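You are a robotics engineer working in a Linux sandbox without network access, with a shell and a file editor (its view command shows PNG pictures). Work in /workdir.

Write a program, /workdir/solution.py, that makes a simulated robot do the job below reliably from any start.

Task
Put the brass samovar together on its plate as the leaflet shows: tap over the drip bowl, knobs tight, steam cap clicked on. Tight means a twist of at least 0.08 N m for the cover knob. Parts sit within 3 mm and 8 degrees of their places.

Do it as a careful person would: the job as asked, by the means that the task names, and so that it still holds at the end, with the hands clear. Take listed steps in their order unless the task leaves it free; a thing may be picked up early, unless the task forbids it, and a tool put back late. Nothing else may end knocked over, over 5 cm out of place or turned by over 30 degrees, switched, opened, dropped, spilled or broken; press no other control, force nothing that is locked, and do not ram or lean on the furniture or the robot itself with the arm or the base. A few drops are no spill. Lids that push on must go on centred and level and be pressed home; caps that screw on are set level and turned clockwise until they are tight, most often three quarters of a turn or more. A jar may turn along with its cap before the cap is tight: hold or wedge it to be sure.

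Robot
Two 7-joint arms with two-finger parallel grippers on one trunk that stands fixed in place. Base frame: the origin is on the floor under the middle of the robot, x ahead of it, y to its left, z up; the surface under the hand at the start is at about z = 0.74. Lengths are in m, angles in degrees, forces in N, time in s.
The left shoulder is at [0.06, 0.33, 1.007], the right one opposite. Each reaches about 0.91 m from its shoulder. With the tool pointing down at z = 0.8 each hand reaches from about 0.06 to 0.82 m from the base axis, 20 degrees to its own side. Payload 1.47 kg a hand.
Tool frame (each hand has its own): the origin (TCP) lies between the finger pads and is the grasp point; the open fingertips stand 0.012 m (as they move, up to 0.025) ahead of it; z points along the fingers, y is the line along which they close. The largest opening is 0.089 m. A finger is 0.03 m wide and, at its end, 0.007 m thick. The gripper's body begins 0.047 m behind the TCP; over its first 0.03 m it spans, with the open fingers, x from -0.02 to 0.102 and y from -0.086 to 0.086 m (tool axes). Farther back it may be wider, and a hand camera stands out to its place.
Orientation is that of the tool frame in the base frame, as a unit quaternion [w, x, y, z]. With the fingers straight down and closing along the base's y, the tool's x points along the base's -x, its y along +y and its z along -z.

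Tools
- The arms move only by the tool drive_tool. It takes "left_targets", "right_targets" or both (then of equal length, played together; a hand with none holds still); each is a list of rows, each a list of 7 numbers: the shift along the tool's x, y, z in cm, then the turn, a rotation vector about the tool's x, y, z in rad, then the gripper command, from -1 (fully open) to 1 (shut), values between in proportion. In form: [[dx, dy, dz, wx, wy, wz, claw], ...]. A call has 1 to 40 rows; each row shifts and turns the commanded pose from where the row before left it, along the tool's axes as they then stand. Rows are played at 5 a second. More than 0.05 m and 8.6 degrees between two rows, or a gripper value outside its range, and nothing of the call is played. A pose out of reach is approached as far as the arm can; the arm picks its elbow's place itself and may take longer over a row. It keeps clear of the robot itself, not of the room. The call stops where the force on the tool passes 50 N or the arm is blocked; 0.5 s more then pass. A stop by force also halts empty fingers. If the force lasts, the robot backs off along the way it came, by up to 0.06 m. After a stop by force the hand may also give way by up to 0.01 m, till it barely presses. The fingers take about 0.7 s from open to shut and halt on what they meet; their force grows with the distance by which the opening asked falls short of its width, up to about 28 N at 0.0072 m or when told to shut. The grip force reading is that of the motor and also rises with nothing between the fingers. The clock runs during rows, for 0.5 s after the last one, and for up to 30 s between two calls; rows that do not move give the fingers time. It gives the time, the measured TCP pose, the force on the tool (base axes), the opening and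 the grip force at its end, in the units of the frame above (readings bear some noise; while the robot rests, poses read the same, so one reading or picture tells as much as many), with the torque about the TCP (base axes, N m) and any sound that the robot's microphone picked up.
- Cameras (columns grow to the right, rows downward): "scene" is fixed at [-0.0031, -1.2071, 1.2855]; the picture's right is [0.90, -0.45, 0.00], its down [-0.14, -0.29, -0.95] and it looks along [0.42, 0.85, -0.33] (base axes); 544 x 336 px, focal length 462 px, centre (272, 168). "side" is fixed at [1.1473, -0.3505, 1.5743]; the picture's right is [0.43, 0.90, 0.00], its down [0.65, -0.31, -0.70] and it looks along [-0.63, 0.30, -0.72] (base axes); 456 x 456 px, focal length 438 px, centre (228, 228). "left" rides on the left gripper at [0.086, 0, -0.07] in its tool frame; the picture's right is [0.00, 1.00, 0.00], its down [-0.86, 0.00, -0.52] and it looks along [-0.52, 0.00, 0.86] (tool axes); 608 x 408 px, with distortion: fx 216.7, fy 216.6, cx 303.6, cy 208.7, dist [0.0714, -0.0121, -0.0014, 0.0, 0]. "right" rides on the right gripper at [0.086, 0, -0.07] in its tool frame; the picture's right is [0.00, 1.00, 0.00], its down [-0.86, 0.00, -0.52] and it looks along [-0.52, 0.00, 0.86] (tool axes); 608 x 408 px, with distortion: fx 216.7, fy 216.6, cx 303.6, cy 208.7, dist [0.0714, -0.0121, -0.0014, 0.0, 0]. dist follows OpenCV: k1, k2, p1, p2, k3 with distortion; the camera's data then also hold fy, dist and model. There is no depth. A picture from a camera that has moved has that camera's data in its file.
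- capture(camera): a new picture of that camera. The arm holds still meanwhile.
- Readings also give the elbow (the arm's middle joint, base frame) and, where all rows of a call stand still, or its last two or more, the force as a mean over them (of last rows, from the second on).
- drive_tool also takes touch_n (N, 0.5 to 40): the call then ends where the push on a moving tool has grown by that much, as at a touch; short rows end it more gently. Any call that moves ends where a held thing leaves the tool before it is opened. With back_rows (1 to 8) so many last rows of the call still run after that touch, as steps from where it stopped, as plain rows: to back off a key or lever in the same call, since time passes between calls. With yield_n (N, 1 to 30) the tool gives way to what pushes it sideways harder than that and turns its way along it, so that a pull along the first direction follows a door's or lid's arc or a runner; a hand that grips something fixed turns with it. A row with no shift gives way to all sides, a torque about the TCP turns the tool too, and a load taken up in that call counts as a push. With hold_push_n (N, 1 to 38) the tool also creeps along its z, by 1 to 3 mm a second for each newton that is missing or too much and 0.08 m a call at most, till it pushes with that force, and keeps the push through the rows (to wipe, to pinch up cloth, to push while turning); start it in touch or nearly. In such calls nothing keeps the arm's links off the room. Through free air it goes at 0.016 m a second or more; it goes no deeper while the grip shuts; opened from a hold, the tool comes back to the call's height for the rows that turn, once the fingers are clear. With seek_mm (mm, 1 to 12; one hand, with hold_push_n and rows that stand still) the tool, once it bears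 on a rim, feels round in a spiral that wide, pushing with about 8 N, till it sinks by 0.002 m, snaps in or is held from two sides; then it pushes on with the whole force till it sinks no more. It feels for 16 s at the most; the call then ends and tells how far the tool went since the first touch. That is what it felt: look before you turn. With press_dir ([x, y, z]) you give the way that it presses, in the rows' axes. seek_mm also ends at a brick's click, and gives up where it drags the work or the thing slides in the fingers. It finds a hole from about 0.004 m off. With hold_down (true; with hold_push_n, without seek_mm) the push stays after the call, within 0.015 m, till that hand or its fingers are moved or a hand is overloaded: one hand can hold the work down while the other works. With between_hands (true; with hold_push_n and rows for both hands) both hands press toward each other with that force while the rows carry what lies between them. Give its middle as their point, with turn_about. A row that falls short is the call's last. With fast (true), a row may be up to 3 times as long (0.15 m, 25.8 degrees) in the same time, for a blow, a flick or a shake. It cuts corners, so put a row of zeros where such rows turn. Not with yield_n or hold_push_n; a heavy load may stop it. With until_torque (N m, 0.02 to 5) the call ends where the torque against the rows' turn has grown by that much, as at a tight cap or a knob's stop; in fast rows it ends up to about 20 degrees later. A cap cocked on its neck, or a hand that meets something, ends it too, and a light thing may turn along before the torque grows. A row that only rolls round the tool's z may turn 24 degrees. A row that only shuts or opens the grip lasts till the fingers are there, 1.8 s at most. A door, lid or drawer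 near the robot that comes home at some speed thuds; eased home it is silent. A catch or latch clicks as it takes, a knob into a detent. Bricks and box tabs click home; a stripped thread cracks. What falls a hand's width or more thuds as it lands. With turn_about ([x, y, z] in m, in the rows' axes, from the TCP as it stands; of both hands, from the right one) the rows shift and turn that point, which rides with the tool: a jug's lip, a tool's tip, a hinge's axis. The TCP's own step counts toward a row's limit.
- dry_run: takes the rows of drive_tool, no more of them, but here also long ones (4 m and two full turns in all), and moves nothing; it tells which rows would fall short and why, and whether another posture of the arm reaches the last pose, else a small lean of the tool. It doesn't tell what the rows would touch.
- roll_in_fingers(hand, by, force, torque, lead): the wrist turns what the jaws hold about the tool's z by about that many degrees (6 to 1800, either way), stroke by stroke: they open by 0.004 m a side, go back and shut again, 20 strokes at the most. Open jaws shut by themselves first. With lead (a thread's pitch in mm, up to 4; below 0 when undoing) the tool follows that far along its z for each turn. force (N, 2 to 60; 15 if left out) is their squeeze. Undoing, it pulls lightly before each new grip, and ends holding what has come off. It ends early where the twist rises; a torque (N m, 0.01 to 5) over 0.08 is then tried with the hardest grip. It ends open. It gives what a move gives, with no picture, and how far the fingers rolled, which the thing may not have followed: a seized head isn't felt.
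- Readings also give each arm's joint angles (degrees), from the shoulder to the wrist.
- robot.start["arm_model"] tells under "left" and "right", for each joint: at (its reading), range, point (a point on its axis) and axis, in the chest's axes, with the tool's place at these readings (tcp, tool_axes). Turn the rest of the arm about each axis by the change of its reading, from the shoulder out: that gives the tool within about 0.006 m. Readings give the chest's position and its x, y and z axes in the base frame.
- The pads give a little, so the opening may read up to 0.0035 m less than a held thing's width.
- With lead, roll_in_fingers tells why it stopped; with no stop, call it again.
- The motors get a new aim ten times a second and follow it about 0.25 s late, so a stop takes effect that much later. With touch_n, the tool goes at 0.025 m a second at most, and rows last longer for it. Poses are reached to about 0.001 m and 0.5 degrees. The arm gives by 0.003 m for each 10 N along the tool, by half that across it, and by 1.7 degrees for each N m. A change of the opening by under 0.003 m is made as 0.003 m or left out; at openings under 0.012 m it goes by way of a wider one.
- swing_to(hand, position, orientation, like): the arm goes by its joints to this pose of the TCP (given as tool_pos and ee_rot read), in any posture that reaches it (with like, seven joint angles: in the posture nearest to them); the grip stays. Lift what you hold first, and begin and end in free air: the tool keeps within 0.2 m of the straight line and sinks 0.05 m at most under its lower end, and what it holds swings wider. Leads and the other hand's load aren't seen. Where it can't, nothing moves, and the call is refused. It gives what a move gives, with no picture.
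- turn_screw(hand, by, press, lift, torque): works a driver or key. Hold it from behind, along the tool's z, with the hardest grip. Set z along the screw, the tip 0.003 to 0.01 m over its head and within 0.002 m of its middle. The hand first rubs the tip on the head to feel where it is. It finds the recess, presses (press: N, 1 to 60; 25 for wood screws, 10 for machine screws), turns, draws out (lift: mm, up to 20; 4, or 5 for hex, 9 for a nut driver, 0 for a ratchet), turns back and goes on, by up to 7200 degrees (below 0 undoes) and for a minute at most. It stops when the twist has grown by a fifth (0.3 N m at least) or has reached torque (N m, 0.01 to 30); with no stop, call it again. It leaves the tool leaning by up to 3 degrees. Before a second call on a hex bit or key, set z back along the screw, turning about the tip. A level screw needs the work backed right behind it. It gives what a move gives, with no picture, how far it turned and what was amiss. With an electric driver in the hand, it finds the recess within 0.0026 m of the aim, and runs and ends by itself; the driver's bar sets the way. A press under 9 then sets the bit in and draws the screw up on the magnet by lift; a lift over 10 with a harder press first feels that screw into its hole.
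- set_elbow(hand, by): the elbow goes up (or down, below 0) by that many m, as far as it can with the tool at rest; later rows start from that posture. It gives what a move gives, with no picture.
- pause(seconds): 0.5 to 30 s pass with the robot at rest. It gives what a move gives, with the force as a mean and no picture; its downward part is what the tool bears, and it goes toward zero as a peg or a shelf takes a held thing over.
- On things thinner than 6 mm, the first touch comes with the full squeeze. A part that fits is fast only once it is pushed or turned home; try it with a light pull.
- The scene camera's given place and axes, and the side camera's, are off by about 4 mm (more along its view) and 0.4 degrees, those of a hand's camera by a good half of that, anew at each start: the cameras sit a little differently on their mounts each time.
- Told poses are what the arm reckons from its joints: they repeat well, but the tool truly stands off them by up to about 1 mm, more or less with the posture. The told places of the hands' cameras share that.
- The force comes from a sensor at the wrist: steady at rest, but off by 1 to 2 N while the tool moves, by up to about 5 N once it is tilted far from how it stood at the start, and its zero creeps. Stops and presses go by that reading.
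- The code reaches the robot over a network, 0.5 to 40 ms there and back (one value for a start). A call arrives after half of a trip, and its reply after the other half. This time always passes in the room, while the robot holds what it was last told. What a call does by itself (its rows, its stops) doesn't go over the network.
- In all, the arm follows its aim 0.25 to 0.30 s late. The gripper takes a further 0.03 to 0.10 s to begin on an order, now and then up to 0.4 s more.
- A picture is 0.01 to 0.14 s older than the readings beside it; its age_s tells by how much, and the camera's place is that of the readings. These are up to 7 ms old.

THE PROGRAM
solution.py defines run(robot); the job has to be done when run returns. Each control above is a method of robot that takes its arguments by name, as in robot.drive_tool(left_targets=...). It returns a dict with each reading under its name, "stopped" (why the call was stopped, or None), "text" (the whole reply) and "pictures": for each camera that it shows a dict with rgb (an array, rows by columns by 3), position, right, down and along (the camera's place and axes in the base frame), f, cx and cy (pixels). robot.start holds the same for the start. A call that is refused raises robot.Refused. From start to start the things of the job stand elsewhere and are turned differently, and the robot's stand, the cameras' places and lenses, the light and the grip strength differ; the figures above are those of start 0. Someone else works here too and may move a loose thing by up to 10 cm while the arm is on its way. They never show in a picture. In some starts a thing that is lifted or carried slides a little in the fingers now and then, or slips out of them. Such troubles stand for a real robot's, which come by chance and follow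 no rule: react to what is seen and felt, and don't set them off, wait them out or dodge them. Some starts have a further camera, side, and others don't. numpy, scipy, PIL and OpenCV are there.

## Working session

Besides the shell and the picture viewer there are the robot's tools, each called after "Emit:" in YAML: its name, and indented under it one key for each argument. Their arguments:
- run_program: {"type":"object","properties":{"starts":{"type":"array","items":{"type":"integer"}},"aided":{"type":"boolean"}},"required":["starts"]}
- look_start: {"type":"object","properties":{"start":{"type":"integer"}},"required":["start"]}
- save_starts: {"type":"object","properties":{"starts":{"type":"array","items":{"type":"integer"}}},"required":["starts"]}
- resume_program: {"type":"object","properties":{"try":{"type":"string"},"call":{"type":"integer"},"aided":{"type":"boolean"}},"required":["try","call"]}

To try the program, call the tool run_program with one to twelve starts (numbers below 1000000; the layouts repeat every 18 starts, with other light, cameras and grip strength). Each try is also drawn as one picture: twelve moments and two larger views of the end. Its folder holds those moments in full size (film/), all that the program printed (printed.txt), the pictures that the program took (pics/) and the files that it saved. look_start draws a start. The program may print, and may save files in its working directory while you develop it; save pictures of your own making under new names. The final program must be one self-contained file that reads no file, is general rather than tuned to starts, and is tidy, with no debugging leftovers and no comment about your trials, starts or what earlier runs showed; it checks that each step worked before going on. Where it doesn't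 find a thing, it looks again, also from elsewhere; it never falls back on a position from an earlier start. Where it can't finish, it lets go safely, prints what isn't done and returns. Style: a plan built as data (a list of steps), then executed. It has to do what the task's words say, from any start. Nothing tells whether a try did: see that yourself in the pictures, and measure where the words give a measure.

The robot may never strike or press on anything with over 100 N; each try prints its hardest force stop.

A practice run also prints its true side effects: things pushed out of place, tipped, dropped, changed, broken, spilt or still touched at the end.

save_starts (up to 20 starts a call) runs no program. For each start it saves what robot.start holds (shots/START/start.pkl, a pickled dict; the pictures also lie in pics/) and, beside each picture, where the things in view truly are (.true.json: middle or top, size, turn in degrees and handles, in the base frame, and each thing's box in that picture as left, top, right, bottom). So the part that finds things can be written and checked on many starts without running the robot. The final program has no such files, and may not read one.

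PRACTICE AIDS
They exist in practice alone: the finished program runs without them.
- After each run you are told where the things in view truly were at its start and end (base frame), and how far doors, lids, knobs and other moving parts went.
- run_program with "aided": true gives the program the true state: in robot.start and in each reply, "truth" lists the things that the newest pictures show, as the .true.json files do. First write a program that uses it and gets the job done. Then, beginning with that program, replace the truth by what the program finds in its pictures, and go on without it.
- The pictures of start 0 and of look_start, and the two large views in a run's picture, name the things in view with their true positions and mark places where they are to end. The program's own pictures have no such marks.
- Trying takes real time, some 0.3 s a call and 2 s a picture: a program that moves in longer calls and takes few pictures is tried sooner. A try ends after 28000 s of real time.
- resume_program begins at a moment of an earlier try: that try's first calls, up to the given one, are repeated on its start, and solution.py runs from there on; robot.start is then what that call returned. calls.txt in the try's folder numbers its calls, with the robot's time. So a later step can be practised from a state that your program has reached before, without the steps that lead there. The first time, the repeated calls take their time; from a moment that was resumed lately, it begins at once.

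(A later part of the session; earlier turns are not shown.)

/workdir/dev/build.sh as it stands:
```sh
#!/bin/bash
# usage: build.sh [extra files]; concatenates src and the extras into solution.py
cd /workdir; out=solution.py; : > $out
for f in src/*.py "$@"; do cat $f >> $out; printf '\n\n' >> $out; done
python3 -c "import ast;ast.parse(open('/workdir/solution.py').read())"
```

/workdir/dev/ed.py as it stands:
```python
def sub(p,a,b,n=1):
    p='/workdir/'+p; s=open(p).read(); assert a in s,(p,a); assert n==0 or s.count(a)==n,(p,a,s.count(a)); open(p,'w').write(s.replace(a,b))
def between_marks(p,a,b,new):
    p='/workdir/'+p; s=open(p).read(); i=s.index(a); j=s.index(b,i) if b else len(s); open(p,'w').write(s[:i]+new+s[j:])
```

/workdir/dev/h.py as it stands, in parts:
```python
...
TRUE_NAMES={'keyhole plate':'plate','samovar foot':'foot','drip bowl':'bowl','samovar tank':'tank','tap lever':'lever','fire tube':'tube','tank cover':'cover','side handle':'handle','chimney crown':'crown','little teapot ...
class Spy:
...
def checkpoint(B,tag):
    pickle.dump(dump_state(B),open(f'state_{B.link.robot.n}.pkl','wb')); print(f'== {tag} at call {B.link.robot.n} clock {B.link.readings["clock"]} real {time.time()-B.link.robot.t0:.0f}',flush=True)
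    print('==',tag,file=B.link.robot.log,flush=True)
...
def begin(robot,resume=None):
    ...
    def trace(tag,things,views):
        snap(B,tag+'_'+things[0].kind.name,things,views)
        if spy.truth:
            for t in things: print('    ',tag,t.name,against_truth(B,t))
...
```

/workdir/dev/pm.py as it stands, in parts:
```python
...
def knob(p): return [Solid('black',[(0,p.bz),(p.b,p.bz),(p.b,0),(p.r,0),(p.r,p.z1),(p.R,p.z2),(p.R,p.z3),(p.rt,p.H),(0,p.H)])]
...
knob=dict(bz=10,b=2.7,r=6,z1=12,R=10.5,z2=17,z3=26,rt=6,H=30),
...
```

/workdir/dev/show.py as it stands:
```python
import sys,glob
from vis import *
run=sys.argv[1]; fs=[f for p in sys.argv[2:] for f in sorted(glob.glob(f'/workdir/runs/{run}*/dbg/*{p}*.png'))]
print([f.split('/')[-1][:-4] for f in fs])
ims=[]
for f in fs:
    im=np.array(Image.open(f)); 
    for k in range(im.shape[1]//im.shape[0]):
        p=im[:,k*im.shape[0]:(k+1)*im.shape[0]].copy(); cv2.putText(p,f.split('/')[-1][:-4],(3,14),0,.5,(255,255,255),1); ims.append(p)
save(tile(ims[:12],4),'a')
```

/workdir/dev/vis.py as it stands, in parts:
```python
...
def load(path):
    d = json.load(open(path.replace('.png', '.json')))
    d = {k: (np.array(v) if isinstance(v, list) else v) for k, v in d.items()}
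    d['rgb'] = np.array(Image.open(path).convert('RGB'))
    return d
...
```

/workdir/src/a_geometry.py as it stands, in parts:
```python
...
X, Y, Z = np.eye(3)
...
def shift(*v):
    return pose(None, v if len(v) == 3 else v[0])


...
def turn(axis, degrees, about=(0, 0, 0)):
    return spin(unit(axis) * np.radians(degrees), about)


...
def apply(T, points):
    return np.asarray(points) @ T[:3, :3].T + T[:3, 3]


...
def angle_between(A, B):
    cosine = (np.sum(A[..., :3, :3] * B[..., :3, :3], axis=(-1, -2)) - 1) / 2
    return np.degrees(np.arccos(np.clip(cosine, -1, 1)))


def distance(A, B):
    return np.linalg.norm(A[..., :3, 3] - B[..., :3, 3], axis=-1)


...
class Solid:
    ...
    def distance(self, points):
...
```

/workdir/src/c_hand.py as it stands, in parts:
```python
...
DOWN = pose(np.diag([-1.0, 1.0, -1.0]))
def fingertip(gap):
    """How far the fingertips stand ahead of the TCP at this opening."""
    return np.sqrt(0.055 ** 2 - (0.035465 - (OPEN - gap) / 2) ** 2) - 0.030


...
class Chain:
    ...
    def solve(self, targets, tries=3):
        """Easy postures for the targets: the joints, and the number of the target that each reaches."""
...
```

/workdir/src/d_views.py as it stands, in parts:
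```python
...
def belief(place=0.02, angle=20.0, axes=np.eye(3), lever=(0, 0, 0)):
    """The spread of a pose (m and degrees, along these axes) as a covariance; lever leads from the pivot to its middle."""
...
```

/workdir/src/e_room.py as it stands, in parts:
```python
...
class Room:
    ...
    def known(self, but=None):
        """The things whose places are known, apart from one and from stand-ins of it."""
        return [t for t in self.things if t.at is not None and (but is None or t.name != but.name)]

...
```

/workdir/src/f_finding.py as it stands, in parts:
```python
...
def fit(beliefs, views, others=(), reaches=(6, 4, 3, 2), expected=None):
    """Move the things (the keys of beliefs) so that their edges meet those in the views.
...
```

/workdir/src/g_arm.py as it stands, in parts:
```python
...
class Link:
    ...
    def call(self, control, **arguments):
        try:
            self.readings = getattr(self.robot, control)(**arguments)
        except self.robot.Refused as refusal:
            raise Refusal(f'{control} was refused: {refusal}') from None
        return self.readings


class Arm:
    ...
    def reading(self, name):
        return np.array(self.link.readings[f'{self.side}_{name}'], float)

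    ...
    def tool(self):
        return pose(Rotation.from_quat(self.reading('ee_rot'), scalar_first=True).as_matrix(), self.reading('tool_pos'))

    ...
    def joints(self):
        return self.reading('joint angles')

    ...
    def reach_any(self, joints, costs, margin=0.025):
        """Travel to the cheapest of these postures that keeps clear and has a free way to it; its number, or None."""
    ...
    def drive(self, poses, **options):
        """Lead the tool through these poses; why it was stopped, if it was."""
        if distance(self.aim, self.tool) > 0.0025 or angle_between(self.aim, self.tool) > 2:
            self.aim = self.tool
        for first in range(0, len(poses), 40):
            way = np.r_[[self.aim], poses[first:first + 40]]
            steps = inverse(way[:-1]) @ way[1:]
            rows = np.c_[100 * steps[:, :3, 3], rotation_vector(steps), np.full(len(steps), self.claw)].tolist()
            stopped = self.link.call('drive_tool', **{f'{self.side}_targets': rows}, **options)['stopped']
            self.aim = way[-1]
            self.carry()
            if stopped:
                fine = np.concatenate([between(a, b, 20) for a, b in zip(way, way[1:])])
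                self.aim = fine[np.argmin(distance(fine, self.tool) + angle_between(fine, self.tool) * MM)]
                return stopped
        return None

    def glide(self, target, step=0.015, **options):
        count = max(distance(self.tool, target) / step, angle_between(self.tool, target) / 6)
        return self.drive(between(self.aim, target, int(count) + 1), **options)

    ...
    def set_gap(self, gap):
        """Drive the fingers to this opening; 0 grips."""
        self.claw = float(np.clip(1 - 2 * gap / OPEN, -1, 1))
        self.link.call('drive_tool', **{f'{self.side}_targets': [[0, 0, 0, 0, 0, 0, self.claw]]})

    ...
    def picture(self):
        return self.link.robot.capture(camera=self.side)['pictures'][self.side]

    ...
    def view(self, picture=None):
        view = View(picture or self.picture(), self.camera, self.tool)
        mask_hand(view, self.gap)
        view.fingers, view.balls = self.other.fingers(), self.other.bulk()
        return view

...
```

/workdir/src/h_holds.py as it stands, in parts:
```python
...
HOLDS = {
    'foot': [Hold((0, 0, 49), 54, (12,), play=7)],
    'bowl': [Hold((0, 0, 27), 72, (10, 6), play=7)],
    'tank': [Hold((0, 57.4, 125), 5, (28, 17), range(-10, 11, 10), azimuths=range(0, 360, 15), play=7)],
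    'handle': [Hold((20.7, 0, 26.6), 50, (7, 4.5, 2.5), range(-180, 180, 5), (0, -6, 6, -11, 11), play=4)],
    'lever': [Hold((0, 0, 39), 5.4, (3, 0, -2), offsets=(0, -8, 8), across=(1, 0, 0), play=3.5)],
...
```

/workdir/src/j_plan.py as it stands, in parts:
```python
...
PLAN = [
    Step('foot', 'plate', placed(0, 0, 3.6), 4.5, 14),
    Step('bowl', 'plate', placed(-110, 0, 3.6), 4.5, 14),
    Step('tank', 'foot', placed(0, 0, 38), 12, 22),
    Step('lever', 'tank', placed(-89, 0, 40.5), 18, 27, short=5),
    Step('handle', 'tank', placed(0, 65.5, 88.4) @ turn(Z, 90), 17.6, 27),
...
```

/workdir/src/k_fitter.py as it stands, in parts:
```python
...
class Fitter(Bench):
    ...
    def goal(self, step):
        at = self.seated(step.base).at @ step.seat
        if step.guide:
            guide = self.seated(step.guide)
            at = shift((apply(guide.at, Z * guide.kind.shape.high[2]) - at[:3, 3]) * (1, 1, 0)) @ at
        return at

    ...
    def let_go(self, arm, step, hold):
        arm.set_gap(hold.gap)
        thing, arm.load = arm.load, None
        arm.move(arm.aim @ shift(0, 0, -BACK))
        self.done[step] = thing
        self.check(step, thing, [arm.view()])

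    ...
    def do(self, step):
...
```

View /workdir/v/a.png

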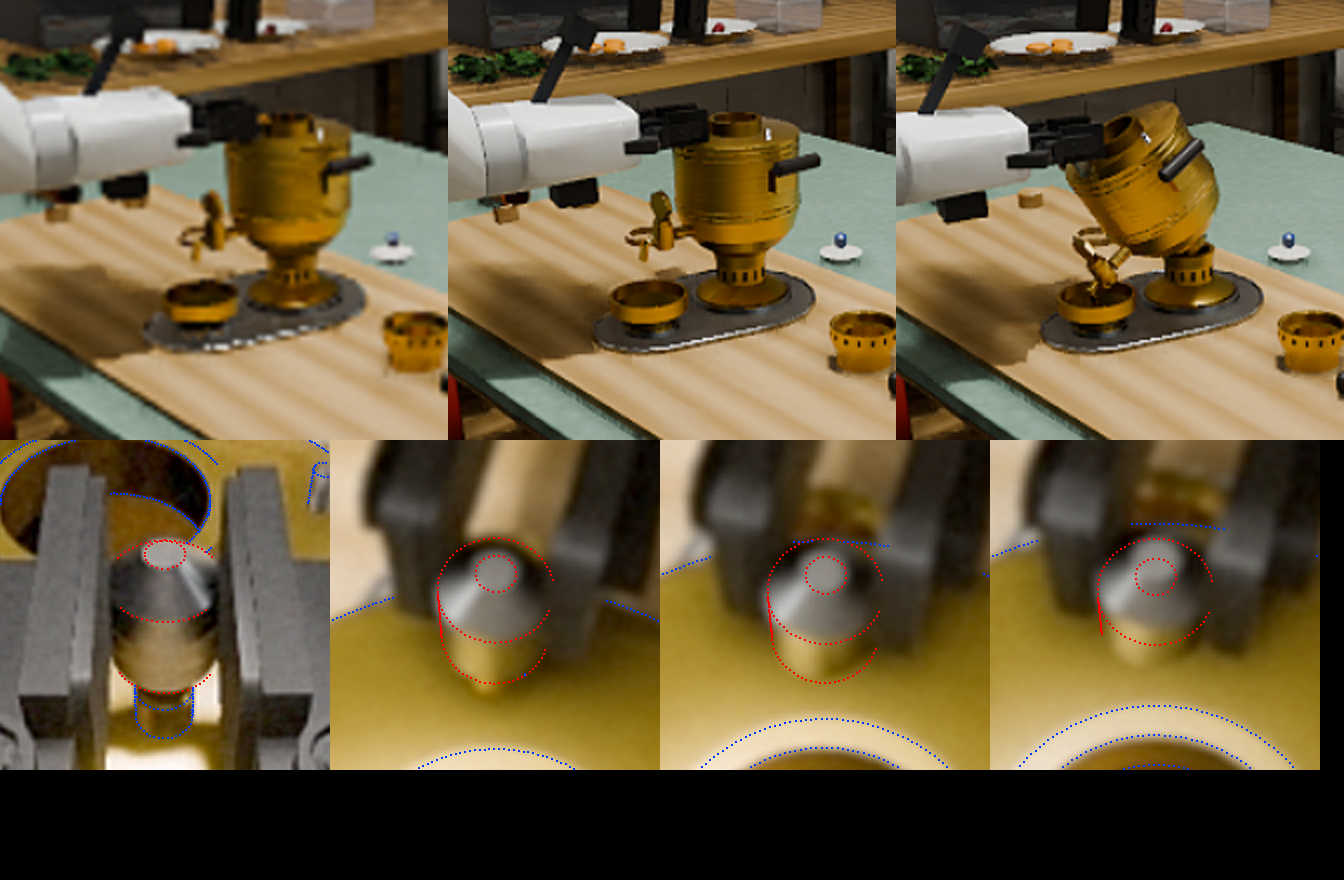

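```bash
cd /workdir/dev; cp -r ../src ../src_bak1; cat > tmp.py <<'E'
from ed import *
sub('src/g_arm.py',"""        if distance(self.aim, self.tool) > 0.0025 or angle_between(self.aim, self.tool) > 2:
            self.aim = self.tool
        for first""","""        for first""")
E
python3 tmp.py
cat > x1.py <<'E'
RESUME='016_start8/state_250.pkl'
def extra(B): return [l for l in B.link.readings['text'].split('\n') if not l.startswith(('left','right','chest','clock'))]
def run(robot):
    B=begin(robot,RESUME); a=B.arms[1]; st=PLAN[8]
    try:
        down=(-Z@a.tool[:3,:3]).tolist()
        for F in (8,11,14,17):
            r=B.link.call('drive_tool',right_targets=[[0,0,0,0,0,0,1]]*6,hold_push_n=F,press_dir=down)
            print(F,a.tool[:3,3],a.reading('wrist_force'),r.get('heard'),extra(B))
            if r.get('heard'): break
        r=B.link.call('pause',seconds=1); print('pause',a.tool[:3,3],a.reading('wrist_force'))
        a.aim=a.tool
        for k in range(10):
            if a.reading('wrist_force')[2]<1.5: break
            a.glide(shift(0,0,.002)@a.aim); print('up',a.tool[:3,3],a.reading('wrist_force'))
        B.let_go(a,st,HOLDS['cap'][0]); B.done[st].at=B.goal(st)
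        def finish(a,st,hold):
            checkpoint(B,'down')
            for k in range(4):
                a.glide(shift(0,0,-.001)@a.aim); print(k,(a.load.at-B.goal(st))[:3,3].round(4),a.reading('wrist_force'),a.reading('moment'),extra(B))
                if a.reading('wrist_force')[2]>3: break
            a.glide(shift(0,0,.001*(k+1))@a.aim)
            checkpoint(B,'pressed'); B.let_go(a,st,hold)
        B.screw=finish
        checkpoint(B,'knob'); B.do(PLAN[9])
    except Exception: traceback.print_exc(file=sys.stdout)
    checkpoint(B,'end')
E
./build.sh dev/h.py dev/x1.py
```

```text
(no output)
```

Emit:
resume_program:
  try: "016_start8"
  call: 250
  aided: true

```text
start 8: the program ran to its end; ended at 441 s after 9 calls; force stops 0; side effects: none; picture: runs/018_start8/film.png
truly, at the start (base frame, m): keyhole plate middle [0.583, 0.03, 0.757], turned -90.0 degrees; samovar foot middle [0.463, 0.181, 0.777], turned 75.0 degrees; drip bowl middle [0.47, 0.305, 0.769], turned -90.0 degrees; samovar tank middle [0.73, 0.242, 0.814], turned -36.0 degrees; tap lever middle [0.636, 0.436, 0.777], turned 100.0 degrees; fire tube middle [0.629, 0.553, 0.76], turned 0.0 degrees; tank cover middle [0.495, -0.155, 0.763], turned -90.0 degrees; side handle middle [0.484, 0.458, 0.757], turned 22.0 degrees; side handle middle [0.475, -0.386, 0.757], turned 62.0 degrees; chimney crown middle [0.618, -0.154, 0.77], turned 149.0 degrees; little teapot middle [0.653, -0.36, 0.786], turned 143.0 degrees; little teapot top middle [0.801, 0.065, 0.755], turned -108.0 degrees; cover knob middle [0.698, -0.235, 0.762], turned 144.0 degrees; cover knob middle [0.594, -0.227, 0.762], turned 15.0 degrees; steam cap middle [0.463, -0.24, 0.76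], turned -2.0 degrees; samovar parts board middle [0.58, 0.03, 0.756], turned -90.0 degrees
truly, at the end (base frame, m): keyhole plate middle [0.583, 0.03, 0.757], turned -90.0 degrees; samovar foot middle [0.63, 0.03, 0.781], turned 61.0 degrees; drip bowl middle [0.52, 0.03, 0.773], turned -27.0 degrees; samovar tank middle [0.602, 0.031, 0.857], turned -90.0 degrees; tap lever middle [0.541, 0.031, 0.86], turned 90.0 degrees; fire tube middle [0.629, 0.553, 0.76], turned 0.0 degrees; tank cover middle [0.631, 0.032, 0.925], turned -90.0 degrees; side handle middle [0.63, 0.11, 0.899], turned 90.0 degrees; side handle middle [0.63, -0.048, 0.899], turned -90.0 degrees; chimney crown middle [0.618, -0.154, 0.77], turned 149.0 degrees; little teapot middle [0.653, -0.36, 0.786], turned 143.0 degrees; little teapot top middle [0.801, 0.065, 0.755], turned -108.0 degrees; cover knob middle [0.696, -0.232, 0.763], turned 118.0 degrees; cover knob middle [0.597, -0.226, 0.763], turned 27.0 degrees; steam cap middle [0.587, 0.031, 0.935], turned 179.0 degrees; samovar parts board middle [0.58, 0.03, 0.756], turned -90.0 degrees
8 [0.5664 0.0379 0.9445] [-1.1 -1.1  7.1] None []
11 [0.5666 0.0381 0.9432] [-3.9 -3.  10.7] snap ['heard: snap']
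pause [0.5666 0.0381 0.9432] [-2.1 -1.7  9.8]
up [0.5665 0.0379 0.9432] [-0.9 -1.2  7. ]
up [0.5665 0.0377 0.9432] [ 0.3 -0.4  4. ]
up [0.5666 0.0378 0.9433] [-0.4 -0.8  2.5]
up [0.5665 0.0377 0.945 ] [ 0.  -1.4 -1.8]
Traceback (most recent call last):
  File "solution.py", line 1902, in run
    B.let_go(a,st,HOLDS['cap'][0]); B.done[st].at=B.goal(st)
    ~~~~~~~~^^^^^^^^^^^^^^^^^^^^^^
  File "solution.py", line 1771, in let_go
    arm.move(arm.aim @ shift(0, 0, -BACK))
    ~~~~~~~~^^^^^^^^^^^^^^^^^^^^^^^^^^^^^^
  File "solution.py", line 1368, in move
    raise Setback(f'the {self.side} hand did not get where it was sent')
<run_path>.Setback: the right hand did not get where it was sent
== end at call 259 clock 441.2 real 34
```

```bash
cd /workdir; cat runs/018_start8/log.txt | cut -c1-260
```

```text
251 t431.2 r7 drive_tool right 6x[0, 0, 0, 0, 0, 0] c1.00 {'hold_push_n': 8, 'press_dir': [-0.9999799874721575, 0.0035342124169730482, -0.005247284800284946]} [0.5664, 0.0379, 0.9445] F [-1.1, -1.1, 7.1] M [-0.08, -0.16, 0.14] gap 0.0167 27.8  
252 t432.9 r13 drive_tool right 6x[0, 0, 0, 0, 0, 0] c1.00 {'hold_push_n': 11, 'press_dir': [-0.9999799874721575, 0.0035342124169730482, -0.005247284800284946]} [0.5666, 0.0381, 0.9432] F [-3.9, -3.0, 10.7] M [-0.19, -0.24, 0.07] gap 0.0167 28.1  {'heard': 'sn
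253 t434.4 r19 pause right  {'seconds': 1} [0.5666, 0.0381, 0.9432] F [-2.1, -1.7, 9.8] M [-0.18, -0.28, 0.12] gap 0.0167 28.2  
254 t435.2 r20 drive_tool right 1x[0.2, -0.0, 0.0, 0.0, 0.0, 0.0] c1.00  [0.5665, 0.0379, 0.9432] F [-0.9, -1.2, 7.0] M [-0.14, -0.18, 0.15] gap 0.0167 28.3  
255 t435.9 r23 drive_tool right 1x[0.2, -0.0, 0.0, 0.0, 0.0, 0.0] c1.00  [0.5665, 0.0377, 0.9432] F [0.3, -0.4, 4.0] M [-0.08, -0.17, 0.16] gap 0.0167 28.4  
256 t436.6 r25 drive_tool right 1x[0.2, -0.0, 0.0, 0.0, 0.0, 0.0] c1.00  [0.5666, 0.0378, 0.9433] F [-0.4, -0.8, 2.5] M [-0.07, -0.11, 0.17] gap 0.0167 27.8  
257 t438.1 r29 drive_tool right 1x[0.2, -0.0, 0.0, 0.0, 0.0, 0.0] c1.00  [0.5665, 0.0377, 0.945] F [0.0, -1.4, -1.8] M [-0.03, 0.08, 0.2] gap 0.0167 27.9  
258 t439.8 r32 drive_tool right 1x[0.0, 0.0, 0.0, 0.0, 0.0, 0.0] c0.44  [0.5665, 0.0376, 0.945] F [-0.2, -1.2, 0.2] M [-0.03, 0.02, 0.19] gap 0.0248 0.0  
259 t441.2 r34 drive_tool right 4x[0.0, 0.0, -5.0, 0.0, 0.0, 0.0] c0.44  [0.5179, 0.0501, 0.9444] F [-0.3, -1.1, 0.0] M [-0.03, -0.01, 0.18] gap 0.0248 0.0  
== end
```

```bash
cd /workdir/dev; cat > x1.py <<'E'
RESUME='018_start8/state_259.pkl'
def extra(B): return [l for l in B.link.readings['text'].split('\n') if not l.startswith(('left','right','chest','clock'))]
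def run(robot):
    B=begin(robot,RESUME); a=B.arms[1]; st=PLAN[8]
    try:
        cap=B.loose[-1]; B.done[st]=cap; cap.at=B.goal(st)
        def finish(a,st,hold):
            checkpoint(B,'down')
            for k in range(4):
                a.glide(shift(0,0,-.001)@a.aim); print(k,(a.load.at-B.goal(st))[:3,3].round(4),a.reading('wrist_force'),a.reading('moment'),extra(B))
                if a.reading('wrist_force')[2]>3: break
            a.glide(shift(0,0,.001*(k+1))@a.aim)
            checkpoint(B,'pressed'); B.let_go(a,st,hold)
        B.screw=finish
        checkpoint(B,'knob'); B.do(PLAN[9])
    except Exception: traceback.print_exc(file=sys.stdout)
    checkpoint(B,'end')
E
./build.sh dev/h.py dev/x1.py
```

```text
(no output)
```

Emit:
resume_program:
  try: "018_start8"
  call: 259
  aided: true

```text
start 8: the program ran to its end; ended at 486 s after 26 calls; force stops 0; side effects: none; picture: runs/019_start8/film.png
truly, at the start (base frame, m): keyhole plate middle [0.583, 0.03, 0.757], turned -90.0 degrees; samovar foot middle [0.463, 0.181, 0.777], turned 75.0 degrees; drip bowl middle [0.47, 0.305, 0.769], turned -90.0 degrees; samovar tank middle [0.73, 0.242, 0.814], turned -36.0 degrees; tap lever middle [0.636, 0.436, 0.777], turned 100.0 degrees; fire tube middle [0.629, 0.553, 0.76], turned 0.0 degrees; tank cover middle [0.495, -0.155, 0.763], turned -90.0 degrees; side handle middle [0.484, 0.458, 0.757], turned 22.0 degrees; side handle middle [0.475, -0.386, 0.757], turned 62.0 degrees; chimney crown middle [0.618, -0.154, 0.77], turned 149.0 degrees; little teapot middle [0.653, -0.36, 0.786], turned 143.0 degrees; little teapot top middle [0.801, 0.065, 0.755], turned -108.0 degrees; cover knob middle [0.698, -0.235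, 0.762], turned 144.0 degrees; cover knob middle [0.594, -0.227, 0.762], turned 15.0 degrees; steam cap middle [0.463, -0.24, 0.76], turned -2.0 degrees; samovar parts board middle [0.58, 0.03, 0.756], turned -90.0 degrees
truly, at the end (base frame, m): keyhole plate middle [0.583, 0.03, 0.757], turned -90.0 degrees; samovar foot middle [0.63, 0.03, 0.781], turned 61.0 degrees; drip bowl middle [0.52, 0.03, 0.773], turned -27.0 degrees; samovar tank middle [0.602, 0.031, 0.857], turned -90.0 degrees; tap lever middle [0.541, 0.03, 0.86], turned 90.0 degrees; fire tube middle [0.629, 0.553, 0.76], turned 0.0 degrees; tank cover middle [0.631, 0.031, 0.925], turned -90.0 degrees; side handle middle [0.63, 0.11, 0.899], turned 90.0 degrees; side handle middle [0.63, -0.048, 0.899], turned -90.0 degrees; chimney crown middle [0.618, -0.154, 0.77], turned 149.0 degrees; little teapot middle [0.653, -0.36, 0.786], turned 143.0 degrees; little teapot top middle [0.801, 0.065, 0.755], turned -108.0 degrees; cover knob middle [0.696, -0.232, 0.763], turned 118.0 degrees; cover knob middle [0.631, 0.078, 0.944], turned 92.0 degrees; steam cap middle [0.587, 0.031, 0.935], turned 179.0 degrees; samovar parts board middle [0.58, 0.03, 0.756], turned -90.0 degrees
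== knob at call 259 clock 441.2 real 0
     take knob 2 true-mine [-0.5 -0.6  0.9] tilt 90/90.1 yaw 117.0/-51.5
merit [np.float64(0.85), np.float64(0.8)] [np.float64(0.62), np.float64(0.69)]
like [0.43 0.56]
     sight knob 2 true-mine [ 0.2 -1.1  0.3] tilt 0/1.4 yaw 182.0/-104.9
     sight cover 1 true-mine [ 0.1 -0.5 -1. ] tilt 0/0.6 yaw 0.0/0.1
off [8.0000e-04 1.5335e+00] [ 0.     -0.0008  0.0001]
down True [0.0003 0.0003 0.0051] [ 0.7 -0.7  0.7]
== down at call 279 clock 481.9 real 79
0 [0.0002 0.0002 0.0051] [1.2 0.4 2.5] [ 0.01  0.07 -0.02] []
1 [0.0003 0.0003 0.0051] [0.3 0.1 4.5] [-0.01  0.19 -0.01] []
== pressed at call 282 clock 484.1 real 84
     check knob 2 true-mine [-0.  -1.2  0.7] tilt 0/0.7 yaw 182.0/0.1
seated [0.0005 0.0002 0.0045] 0.7285053486602644
== end at call 285 clock 486.4 real 88
```

```bash
cd /workdir/dev; cat ../runs/019_start8/log.txt | cut -c1-220; python3 show.py 019 take sight check
```

```text
== knob
260 t449.4 r17 swing_to right   [0.4796, 0.0596, 0.947] [58, 28, 11, 117, -100, 90, 145] F [-0.3, -1.2, -0.1] M [-0.05, -0.01, 0.2] gap 0.0248 0.0  
261 t451.6 r19 swing_to right   [0.4508, -0.3211, 1.0801] [28, -9, 4, 122, -50, 95, 69] F [-0.9, 0.5, 0.0] M [-0.06, -0.08, 0.11] gap 0.0248 0.1  
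262 t453.8 r23 swing_to right   [0.2799, -0.3603, 1.1401] [-5, -46, -1, 126, -1, 101, -6] F [0.6, 0.4, 0.1] M [-0.1, 0.07, 0.0] gap 0.0248 0.1  
263 t456.3 r26 swing_to left   [0.5425, -0.2021, 0.8281] [36, 43, 13, 92, 28, 19, 44] F [0.5, -0.4, 0.3] M [0.05, 0.08, -0.03] gap 0.058 0.1  
264 tNone r27 capture left  
265 t459.1 r32 drive_tool left 1x[0.0, 0.0, 0.0, 0.0, 0.0, 0.0] c0.35  [0.5425, -0.2019, 0.8282] F [0.3, -0.6, 0.0] M [0.05, 0.06, -0.02] gap 0.0288 0.0  
266 t461.3 r35 swing_to left   [0.5803, -0.1909, 0.8282] [34, 46, 13, 86, 6, 21, -28] F [0.2, -0.3, -0.7] M [-0.03, 0.01, 0.0] gap 0.0288 0.0  
267 tNone r36 capture left  
268 t462.6 r38 drive_tool left 3x[-0.01, -0.02, 2.99, 0.0, -0.0, -0.0] c0.35  [0.587, -0.2048, 0.8023] F [0.1, -0.5, 0.0] M [0.04, 0.03, 0.01] gap 0.0288 0.0  
269 t464.2 r40 drive_tool left 5x[0.0, 0.0, 2.0, 0.0, -0.0, 0.0] c0.35 {'touch_n': 5} [0.5914, -0.2136, 0.7846] F [0.6, -0.3, 0.3] M [0.05, 0.1, -0.02] gap 0.0288 0.0  
270 t465.1 r41 drive_tool left 1x[0.0, 0.0, 0.0, 0.0, 0.0, 0.0] c1.00  [0.5914, -0.2135, 0.7845] F [0.5, -0.1, 0.1] M [-0.01, 0.08, -0.04] gap 0.0209 28.2  
271 t466.6 r43 drive_tool left 5x[2.0, 0.0, -3.46, -0.0, -0.0, -0.0] c1.00  [0.5918, -0.2139, 0.8241] F [0.3, -0.6, -0.1] M [0.05, 0.06, -0.01] gap 0.0209 28.2  
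272 t468.9 r48 swing_to left   [0.6428, -0.0138, 1.126] [15, 25, 11, 69, 22, 66, 18] F [0.0, -0.5, 0.2] M [0.07, 0.03, 0.01] gap 0.0209 28.0  
273 t470.8 r51 swing_to left   [0.6358, 0.1, 0.9711] [-3, 37, 8, 80, 54, 84, 62] F [-0.2, -0.1, 0.4] M [0.05, -0.02, 0.04] gap 0.0209 27.7  
274 tNone r53 capture left  
275 t474.6 r62 swing_to right   [0.6255, 0.0195, 0.995] [23, 19, 5, 124, -15, -26, -105] F [0.9, -0.8, -0.3] M [0.05, 0.04, 0.18] gap 0.0248 0.0  
276 tNone r63 capture right  
277 t478.6 r71 swing_to right   [0.2796, -0.3599, 1.1396] [-6, -47, -1, 126, -1, 101, -6] F [0.1, 0.4, 0.1] M [-0.07, 0.02, 0.01] gap 0.0248 0.0  
278 t479.9 r74 drive_tool left 4x[0.3, 0.01, 0.36, -0.0, 0.03, 0.0] c1.00  [0.6355, 0.0987, 0.9664] F [0.6, -0.6, -0.1] M [0.03, 0.05, -0.08] gap 0.0209 28.0  
279 t481.9 r79 drive_tool left 9x[1.45, -0.02, 0.89, 0.0, -0.0, 0.0] c1.00 {'touch_n': 3} [0.6362, 0.0994, 0.9575] F [0.7, -0.7, 0.7] M [0.03, 0.06, -0.02] gap 0.0209 27.8 stopped in row 7 (left hand): the force on the t
   TEXT []
== down
280 t482.7 r81 drive_tool left 1x[0.09, -0.0, 0.05, 0.0, 0.0, 0.0] c1.00  [0.636, 0.0993, 0.9575] F [1.2, 0.4, 2.5] M [0.01, 0.07, -0.02] gap 0.0209 27.5  
281 t483.4 r82 drive_tool left 1x[0.09, -0.0, 0.05, 0.0, 0.0, -0.0] c1.00  [0.6361, 0.0993, 0.9575] F [0.3, 0.1, 4.5] M [-0.01, 0.19, -0.01] gap 0.0209 28.7  
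282 t484.1 r84 drive_tool left 1x[-0.17, 0.0, -0.1, 0.0, 0.0, 0.0] c1.00  [0.6359, 0.0993, 0.9576] F [0.8, -0.4, 1.0] M [-0.05, 0.11, -0.02] gap 0.0209 28.1  
== pressed
283 t485.1 r85 drive_tool left 1x[0.0, 0.0, 0.0, 0.0, 0.0, 0.0] c0.35  [0.6359, 0.0993, 0.9575] F [0.3, -0.7, 0.2] M [0.07, 0.04, -0.05] gap 0.0295 0.0  
284 t486.4 r87 drive_tool left 4x[0.0, 0.0, -5.0, 0.0, 0.0, 0.0] c0.35  [0.6459, 0.1402, 0.9833] F [0.2, -0.7, 0.1] M [0.05, 0.02, -0.02] gap 0.0295 0.0  
285 tNone r88 capture left  
== end
['267_take_knob', '276_sight_knob', '285_check_knob']
```

View /workdir/v/a.png

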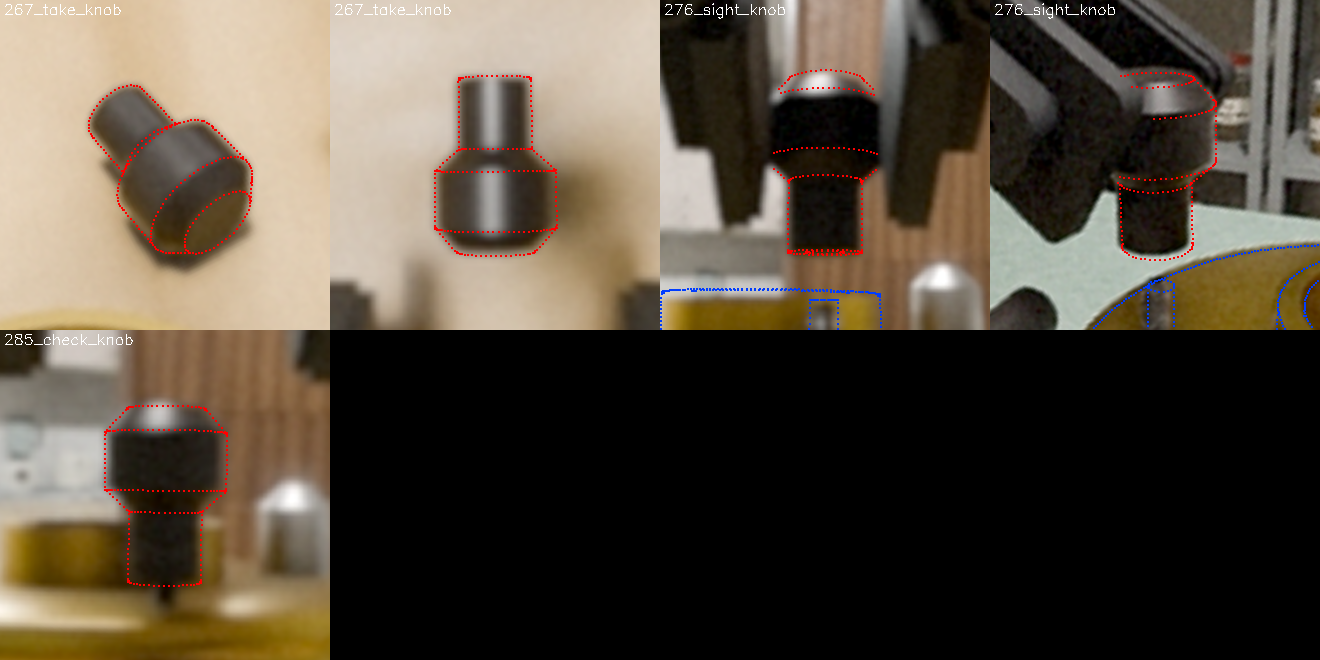

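```bash
cd /workdir/dev; cat > x1.py <<'E'
RESUME='019_start8/state_285.pkl'
def extra(B): return [l for l in B.link.readings['text'].split('\n') if not l.startswith(('left','right','chest','clock'))]
def tr(B,*names):
    return [(TRUE_NAMES.get(t['name']),t['centre'],t['yaw'],t['tilt']) for t in B.link.robot.truth if TRUE_NAMES.get(t['name']) in names and t['centre'][2]>.8]
def run(robot):
    B=begin(robot,RESUME); a=B.arms[0]; st=PLAN[9]; knob=B.done[st]
    try:
        print(a.chain.low,a.chain.high)
        top=apply(knob.at,Z*.018); a.set_gap(.029)
        tools=np.array([shift(top+Z*(fingertip(.021)+.04))@turn(Z,y)@DOWN for y in range(0,360,15)])
        q,w=a.chain.solve(tools,3); sense=np.sign(a.chain.axes[6]@a.chain.tool[:3,2])
        n=a.reach_any(q,abs(q[:,6]+sense*150)/10,0.002); print(q[n].round(),sense)
        v=a.view(); fit({knob:belief((.001,.001,.0003),(1,1,2))},[v],B.room.known()); B.trace('top',[knob],[v])
        top=apply(knob.at,Z*.018); T=a.aim.copy(); T[:3,3]=top+Z*fingertip(.021)
        a.glide(T,.005,touch_n=3); checkpoint(B,'around')
        a.set_gap(0)
        for k in range(4):
            s=a.drive([a.aim@turn(Z,18*(j+1)) for j in range(4)],until_torque=.12); print(k,s,a.tool[:3,3],a.reading('wrist_force'),a.reading('moment'),a.joints[6],extra(B))
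            if s: break
        a.picture(); print(tr(B,'knob','cover','tank'))
        a.set_gap(.026); a.drive([a.aim@turn(Z,-24*(j+1)) for j in range(6)])
        checkpoint(B,'roll')
        r=B.link.call('roll_in_fingers',hand='left',by=1800,force=25,torque=.12,lead=1); print(extra(B),a.tool[:3,3],a.joints[6])
        a.picture(); print(tr(B,'knob','cover','tank'))
    except Exception: traceback.print_exc(file=sys.stdout)
    checkpoint(B,'end')
E
./build.sh dev/h.py dev/x1.py
```

```text
(no output)
```

Emit:
resume_program:
  try: "019_start8"
  call: 285
  aided: true

```text
start 8: the program ran to its end; ended at 565 s after 15 calls; force stops 0; side effects: none; picture: runs/020_start8/film.png
truly, at the start (base frame, m): keyhole plate middle [0.583, 0.03, 0.757], turned -90.0 degrees; samovar foot middle [0.463, 0.181, 0.777], turned 75.0 degrees; drip bowl middle [0.47, 0.305, 0.769], turned -90.0 degrees; samovar tank middle [0.73, 0.242, 0.814], turned -36.0 degrees; tap lever middle [0.636, 0.436, 0.777], turned 100.0 degrees; fire tube middle [0.629, 0.553, 0.76], turned 0.0 degrees; tank cover middle [0.495, -0.155, 0.763], turned -90.0 degrees; side handle middle [0.484, 0.458, 0.757], turned 22.0 degrees; side handle middle [0.475, -0.386, 0.757], turned 62.0 degrees; chimney crown middle [0.618, -0.154, 0.77], turned 149.0 degrees; little teapot middle [0.653, -0.36, 0.786], turned 143.0 degrees; little teapot top middle [0.801, 0.065, 0.755], turned -108.0 degrees; cover knob middle [0.698, -0.235, 0.762], turned 144.0 degrees; cover knob middle [0.594, -0.227, 0.762], turned 15.0 degrees; steam cap middle [0.463, -0.24, 0.76], turned -2.0 degrees; samovar parts board middle [0.58, 0.03, 0.756], turned -90.0 degrees
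truly, at the end (base frame, m): keyhole plate middle [0.583, 0.03, 0.757], turned -90.0 degrees; samovar foot middle [0.63, 0.03, 0.781], turned 61.0 degrees; drip bowl middle [0.52, 0.03, 0.773], turned -27.0 degrees; samovar tank middle [0.602, 0.031, 0.857], turned -89.0 degrees; tap lever middle [0.54, 0.03, 0.86], turned 91.0 degrees; fire tube middle [0.629, 0.553, 0.76], turned 0.0 degrees; tank cover middle [0.629, 0.033, 0.925], turned -90.0 degrees; side handle middle [0.629, 0.11, 0.899], turned 91.0 degrees; side handle middle [0.63, -0.048, 0.899], turned -89.0 degrees; chimney crown middle [0.618, -0.154, 0.77], turned 149.0 degrees; little teapot middle [0.653, -0.36, 0.786], turned 143.0 degrees; little teapot top middle [0.801, 0.065, 0.755], turned -108.0 degrees; cover knob middle [0.696, -0.232, 0.763], turned 118.0 degrees; cover knob middle [0.629, 0.08, 0.941], turned 164.0 degrees; steam cap middle [0.585, 0.032, 0.935], turned 179.0 degrees; samovar parts board middle [0.58, 0.03, 0.756], turned -90.0 degrees
[-175. -116. -175.   -3. -175.  -95. -175.] [175. 118. 175. 157. 175. 178. 175.]
[ 21.  32.   4.  67.  -2.  82. 145.] -1.0
     top knob 2 true-mine [ 0.3 -0.7  0.7] tilt 0/0.8 yaw 182.0/0.1
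== around at call 290 clock 494.4 real 11
0 None [0.6304 0.0786 0.9717] [ 0.5 -0.2 -0.2] [0.   0.07 0.  ] 75.9 []
1 None [0.6302 0.0782 0.9715] [ 0.7 -0.4  0.2] [-0.02  0.08 -0.01] 7.0 []
2 None [0.6302 0.0787 0.9714] [ 0.3 -0.1  0.4] [0.   0.11 0.  ] -60.6 []
3 None [0.6303 0.0787 0.9715] [ 0.9 -0.3  0.4] [ 0.11  0.11 -0.01] -128.0 []
[('tank', [0.602, 0.031, 0.857], -90.0, 0), ('cover', [0.629, 0.032, 0.926], -92.0, 0), ('knob', [0.631, 0.079, 0.943], 164.0, 0)]
== roll at call 298 clock 503.4 real 37
['fingers rolled: 1080.0', 'strokes: 7'] [0.6286 0.0799 0.9688] -167.9
[('tank', [0.602, 0.031, 0.857], -89.0, 0), ('cover', [0.629, 0.033, 0.925], -90.0, 0), ('knob', [0.629, 0.08, 0.941], 164.0, 0)]
== end at call 300 clock 565.0 real 178
```

```bash
cd /workdir/dev; cat ../runs/020_start8/log.txt | cut -c1-400; tail -5 ../runs/020_start8/calls.txt | cut -c1-400
```

```text
286 t487.3 r1 drive_tool left 1x[0.0, 0.0, 0.0, 0.0, 0.0, 0.0] c0.35  [0.6459, 0.14, 0.983] F [0.4, -0.6, 0.1] M [0.05, 0.03, -0.06] gap 0.0295 0.0  
287 t490.8 r6 swing_to left   [0.6164, 0.1504, 1.0751] [19, 23, -1, 69, 1, 88, 138] F [1.5, 0.0, 0.1] M [0.02, 0.19, -0.01] gap 0.0295 0.1  
288 t491.7 r7 swing_to left   [0.6309, 0.0787, 1.0115] [22, 32, 4, 66, -2, 82, 145] F [0.4, 0.0, -0.7] M [-0.02, 0.09, 0.0] gap 0.0295 0.0  
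289 tNone r8 capture left  
290 t494.4 r11 drive_tool left 9x[-0.02, -0.05, 4.0, 0.0, -0.0, 0.0] c0.35 {'touch_n': 3} [0.6301, 0.0787, 0.9718] F [0.1, -0.3, 0.3] M [0.02, 0.02, -0.01] gap 0.0295 0.1  
== around
291 t495.4 r13 drive_tool left 1x[0.0, 0.0, 0.0, 0.0, 0.0, 0.0] c1.00  [0.6302, 0.0786, 0.9719] F [0.7, -0.3, 0.3] M [0.03, 0.07, -0.01] gap 0.0209 28.2  
292 t496.7 r18 drive_tool left 4x[-0.0, 0.0, 0.0, -0.0, 0.0, 1.26] c1.00 {'until_torque': 0.12} [0.6304, 0.0786, 0.9717] F [0.5, -0.2, -0.2] M [0.0, 0.07, 0.0] gap 0.0209 27.7  
293 t498.0 r23 drive_tool left 4x[0.0, -0.0, 0.0, -0.0, 0.0, 1.26] c1.00 {'until_torque': 0.12} [0.6302, 0.0782, 0.9715] F [0.7, -0.4, 0.2] M [-0.02, 0.08, -0.01] gap 0.0209 27.8  
294 t499.4 r27 drive_tool left 4x[0.0, 0.0, 0.0, -0.0, -0.0, 1.26] c1.00 {'until_torque': 0.12} [0.6302, 0.0787, 0.9714] F [0.3, -0.1, 0.4] M [0.0, 0.11, 0.0] gap 0.0209 27.9  
295 t500.7 r31 drive_tool left 4x[-0.0, 0.0, 0.0, -0.0, 0.0, 1.26] c1.00 {'until_torque': 0.12} [0.6303, 0.0787, 0.9715] F [0.9, -0.3, 0.4] M [0.11, 0.11, -0.01] gap 0.0209 28.4  
296 tNone r33 capture left  
297 t501.6 r34 drive_tool left 1x[0.0, 0.0, 0.0, 0.0, 0.0, 0.0] c0.42  [0.6305, 0.0786, 0.9718] F [0.5, -0.1, -0.1] M [0.01, 0.09, 0.0] gap 0.0256 0.1  
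298 t503.4 r37 drive_tool left 6x[0.0, 0.0, 0.0, 0.0, -0.0, -2.51] c0.42  [0.6298, 0.0789, 0.9718] F [0.3, 0.1, 0.0] M [-0.02, 0.06, -0.01] gap 0.0256 0.1  
== roll
299 t565.0 r176 roll_in_fingers left  {'by': 1800, 'force': 25, 'torque': 0.12, 'lead': 1} [0.6286, 0.0799, 0.9688] F [0.4, -0.3, 0.2] M [0.03, 0.06, 0.0] gap 0.0317 0.0  
   TEXT ['fingers rolled: 1080.0', 'strokes: 7']
300 tNone r178 capture left  
== end
296 500.7 s capture
297 501.6 s drive_tool
298 503.4 s drive_tool
299 565.0 s roll_in_fingers
300 565.0 s capture
```

```bash
cd /workdir/dev; cat > x1.py <<'E'
RESUME='020_start8/state_300.pkl'
def extra(B): return [l for l in B.link.readings['text'].split('\n') if not l.startswith(('left','right','chest','clock'))]
def tr(B,*names):
    return [(TRUE_NAMES.get(t['name']),t['centre'],t['yaw'],t['tilt']) for t in B.link.robot.truth if TRUE_NAMES.get(t['name']) in names and t['centre'][2]>.8]
def run(robot):
    B=begin(robot,RESUME); a=B.arms[0]; st=PLAN[9]; knob=B.done[st]
    try:
        for k in range(7):
            a.set_gap(.025); back=160-a.joints[6]; n=int(back/24)+1
            a.drive([a.aim@turn(Z,-back/n*(j+1)) for j in range(n)])
            a.set_gap(0); checkpoint(B,'gripped')
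            s=a.drive([shift(0,0,-.0008*24/360*(j+1))@a.aim@turn(Z,24*(j+1)) for j in range(13)],until_torque=.06)
            print(k,s,a.tool[:3,3],a.reading('wrist_force'),a.reading('moment'),a.joints[6],extra(B))
            a.picture(); print(tr(B,'knob','cover','tank'))
            if s: break
        checkpoint(B,'snug')
        for k in range(8):
            s=a.drive([a.aim@turn(Z,4)]); print(k,a.tool[:3,3],a.reading('wrist_force'),a.reading('moment'),a.joints[6],extra(B))
            if abs(a.reading('moment')[2])>.16: break
        a.picture(); print(tr(B,'knob','cover','tank'))
        a.set_gap(.025)
        a.picture(); print(tr(B,'knob','cover','tank'))
    except Exception: traceback.print_exc(file=sys.stdout)
    checkpoint(B,'end')
E
./build.sh dev/h.py dev/x1.py
```

```text
(no output)
```

Emit:
resume_program:
  try: "020_start8"
  call: 300
  aided: true

```text
start 8: the program ran to its end; ended at 596 s after 26 calls; force stops 0; side effects: picnic knob1 is still touched; picture: runs/021_start8/film.png
truly, at the start (base frame, m): keyhole plate middle [0.583, 0.03, 0.757], turned -90.0 degrees; samovar foot middle [0.463, 0.181, 0.777], turned 75.0 degrees; drip bowl middle [0.47, 0.305, 0.769], turned -90.0 degrees; samovar tank middle [0.73, 0.242, 0.814], turned -36.0 degrees; tap lever middle [0.636, 0.436, 0.777], turned 100.0 degrees; fire tube middle [0.629, 0.553, 0.76], turned 0.0 degrees; tank cover middle [0.495, -0.155, 0.763], turned -90.0 degrees; side handle middle [0.484, 0.458, 0.757], turned 22.0 degrees; side handle middle [0.475, -0.386, 0.757], turned 62.0 degrees; chimney crown middle [0.618, -0.154, 0.77], turned 149.0 degrees; little teapot middle [0.653, -0.36, 0.786], turned 143.0 degrees; little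 teapot top middle [0.801, 0.065, 0.755], turned -108.0 degrees; cover knob middle [0.698, -0.235, 0.762], turned 144.0 degrees; cover knob middle [0.594, -0.227, 0.762], turned 15.0 degrees; steam cap middle [0.463, -0.24, 0.76], turned -2.0 degrees; samovar parts board middle [0.58, 0.03, 0.756], turned -90.0 degrees
truly, at the end (base frame, m): keyhole plate middle [0.583, 0.03, 0.757], turned -90.0 degrees; samovar foot middle [0.629, 0.03, 0.781], turned 60.0 degrees; drip bowl middle [0.52, 0.03, 0.773], turned -27.0 degrees; samovar tank middle [0.6, 0.034, 0.857], turned -98.0 degrees; tap lever middle [0.54, 0.042, 0.86], turned 83.0 degrees; fire tube middle [0.629, 0.553, 0.76], turned 0.0 degrees; tank cover middle [0.626, 0.03, 0.926], turned -98.0 degrees; side handle middle [0.639, 0.108, 0.9], turned 82.0 degrees; side handle middle [0.617, -0.048, 0.899], turned -98.0 degrees; chimney crown middle [0.618, -0.154, 0.77], turned 149.0 degrees; little teapot middle [0.653, -0.36, 0.786], turned 143.0 degrees; little teapot top middle [0.801, 0.065, 0.755], turned -108.0 degrees; cover knob middle [0.696, -0.232, 0.763], turned 118.0 degrees; cover knob middle [0.633, 0.076, 0.939], turned 87.0 degrees; steam cap middle [0.583, 0.036, 0.934], turned 170.0 degrees; samovar parts board middle [0.58, 0.03, 0.756], turned -90.0 degrees
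== gripped at call 303 clock 570.3 real 6
0 None [0.6285 0.08   0.968 ] [ 0.9 -0.7  0. ] [-0.05  0.06 -0.01] -153.6 []
[('tank', [0.602, 0.031, 0.857], -89.0, 0), ('cover', [0.629, 0.033, 0.926], -90.0, 0), ('knob', [0.629, 0.08, 0.94], -148.0, 0)]
== gripped at call 308 clock 578.7 real 25
1 None [0.6287 0.0796 0.9672] [ 0.5 -0.3  2.9] [0.13 0.12 0.02] -152.4 []
[('tank', [0.602, 0.031, 0.857], -90.0, 0), ('cover', [0.629, 0.032, 0.925], -90.0, 0), ('knob', [0.629, 0.079, 0.939], -100.0, 0)]
== gripped at call 313 clock 587.1 real 44
2 stopped in row 9 (left hand): the torque grew by the amount asked; the commanded pose is now the measured one [0.6273 0.0784 0.9661] [-0.2 -1.6  0.2] [-0.07  0.17 -0.03] -5.5 ['stopped in row 9 (left hand): the torque grew by the amount asked; the commanded pose is now the measured one']
[('tank', [0.602, 0.032, 0.857], -92.0, 0), ('cover', [0.631, 0.031, 0.925], -86.0, 0), ('knob', [0.627, 0.078, 0.939], 104.0, 0)]
== snug at call 315 clock 589.2 real 51
0 [0.6289 0.0798 0.9661] [ 0.5 -1.9 -0.1] [-0.01  0.04  0.01] -9.4 []
1 [0.6286 0.0804 0.9662] [ 1.1 -0.8  0.1] [-0.01  0.05  0.04] -13.4 []
2 [0.629  0.0797 0.9661] [ 1.5 -0.6  0.5] [-0.02 -0.05  0.05] -17.0 []
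3 [0.6287 0.0801 0.9667] [2.  0.2 0.5] [ 0.19 -0.08  0.05] -20.8 []
4 [0.6287 0.0798 0.9671] [ 1.6 -0.1  0.5] [ 0.07 -0.03  0.09] -24.3 []
5 [0.6291 0.0796 0.9669] [1.4 0.4 1.3] [ 0.12 -0.07  0.09] -28.0 []
6 [0.6283 0.0799 0.967 ] [1.6 0.1 1.2] [ 0.13 -0.14  0.11] -31.8 []
7 [0.6287 0.08   0.9669] [1.6 0.1 2.3] [ 0.04 -0.03  0.13] -35.6 []
[('tank', [0.597, 0.036, 0.857], -100.0, 4), ('cover', [0.619, 0.033, 0.927], -104.0, 4), ('knob', [0.629, 0.079, 0.94], 81.0, 4)]
[('tank', [0.6, 0.034, 0.857], -98.0, 0), ('cover', [0.626, 0.03, 0.926], -98.0, 0), ('knob', [0.633, 0.076, 0.939], 87.0, 0)]
== end at call 326 clock 596.4 real 75
```

```bash
cd /workdir/dev; cat > x1.py <<'E'
RESUME='021_start8/state_313.pkl'
def extra(B): return [l for l in B.link.readings['text'].split('\n') if not l.startswith(('left','right','chest','clock'))]
def tr(B,*names):
    return [(TRUE_NAMES.get(t['name']),t['centre'],t['yaw'],t['tilt']) for t in B.link.robot.truth if TRUE_NAMES.get(t['name']) in names and t['centre'][2]>.8]
def run(robot):
    B=begin(robot,RESUME); a=B.arms[0]; st=PLAN[9]; knob=B.done[st]
    def rep(k): print(k,a.tool[:3,3],a.reading('wrist_force'),a.reading('moment'),a.joints[6],extra(B))
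    try:
        rep('start')
        s=a.drive([a.aim@turn(Z,20*(j+1)) for j in range(6)],until_torque=.06); rep('120')
        a.drive([a.aim]*6,hold_push_n=10); rep('push')
        a.picture(); print(tr(B,'knob','cover','tank'))
        for k in range(30):
            s=a.drive([a.aim@turn(Z,3)]); 
            if abs(a.reading('moment')[2])>.02 or k%4==0: rep(k)
            if abs(a.reading('moment')[2])>.15: break
        a.picture(); print(tr(B,'knob','cover','tank'))
        a.drive([a.aim@turn(Z,-2)]); rep('back')
        for k in range(6):
            if a.reading('wrist_force')[2]<1.5: break
            a.glide(shift(0,0,a.reading('wrist_force')[2]*.0003)@a.aim); rep('up')
        a.set_gap(.027)
        a.picture(); print(tr(B,'knob','cover','tank'))
    except Exception: traceback.print_exc(file=sys.stdout)
    checkpoint(B,'end')
E
./build.sh dev/h.py dev/x1.py
```

```text
(no output)
```

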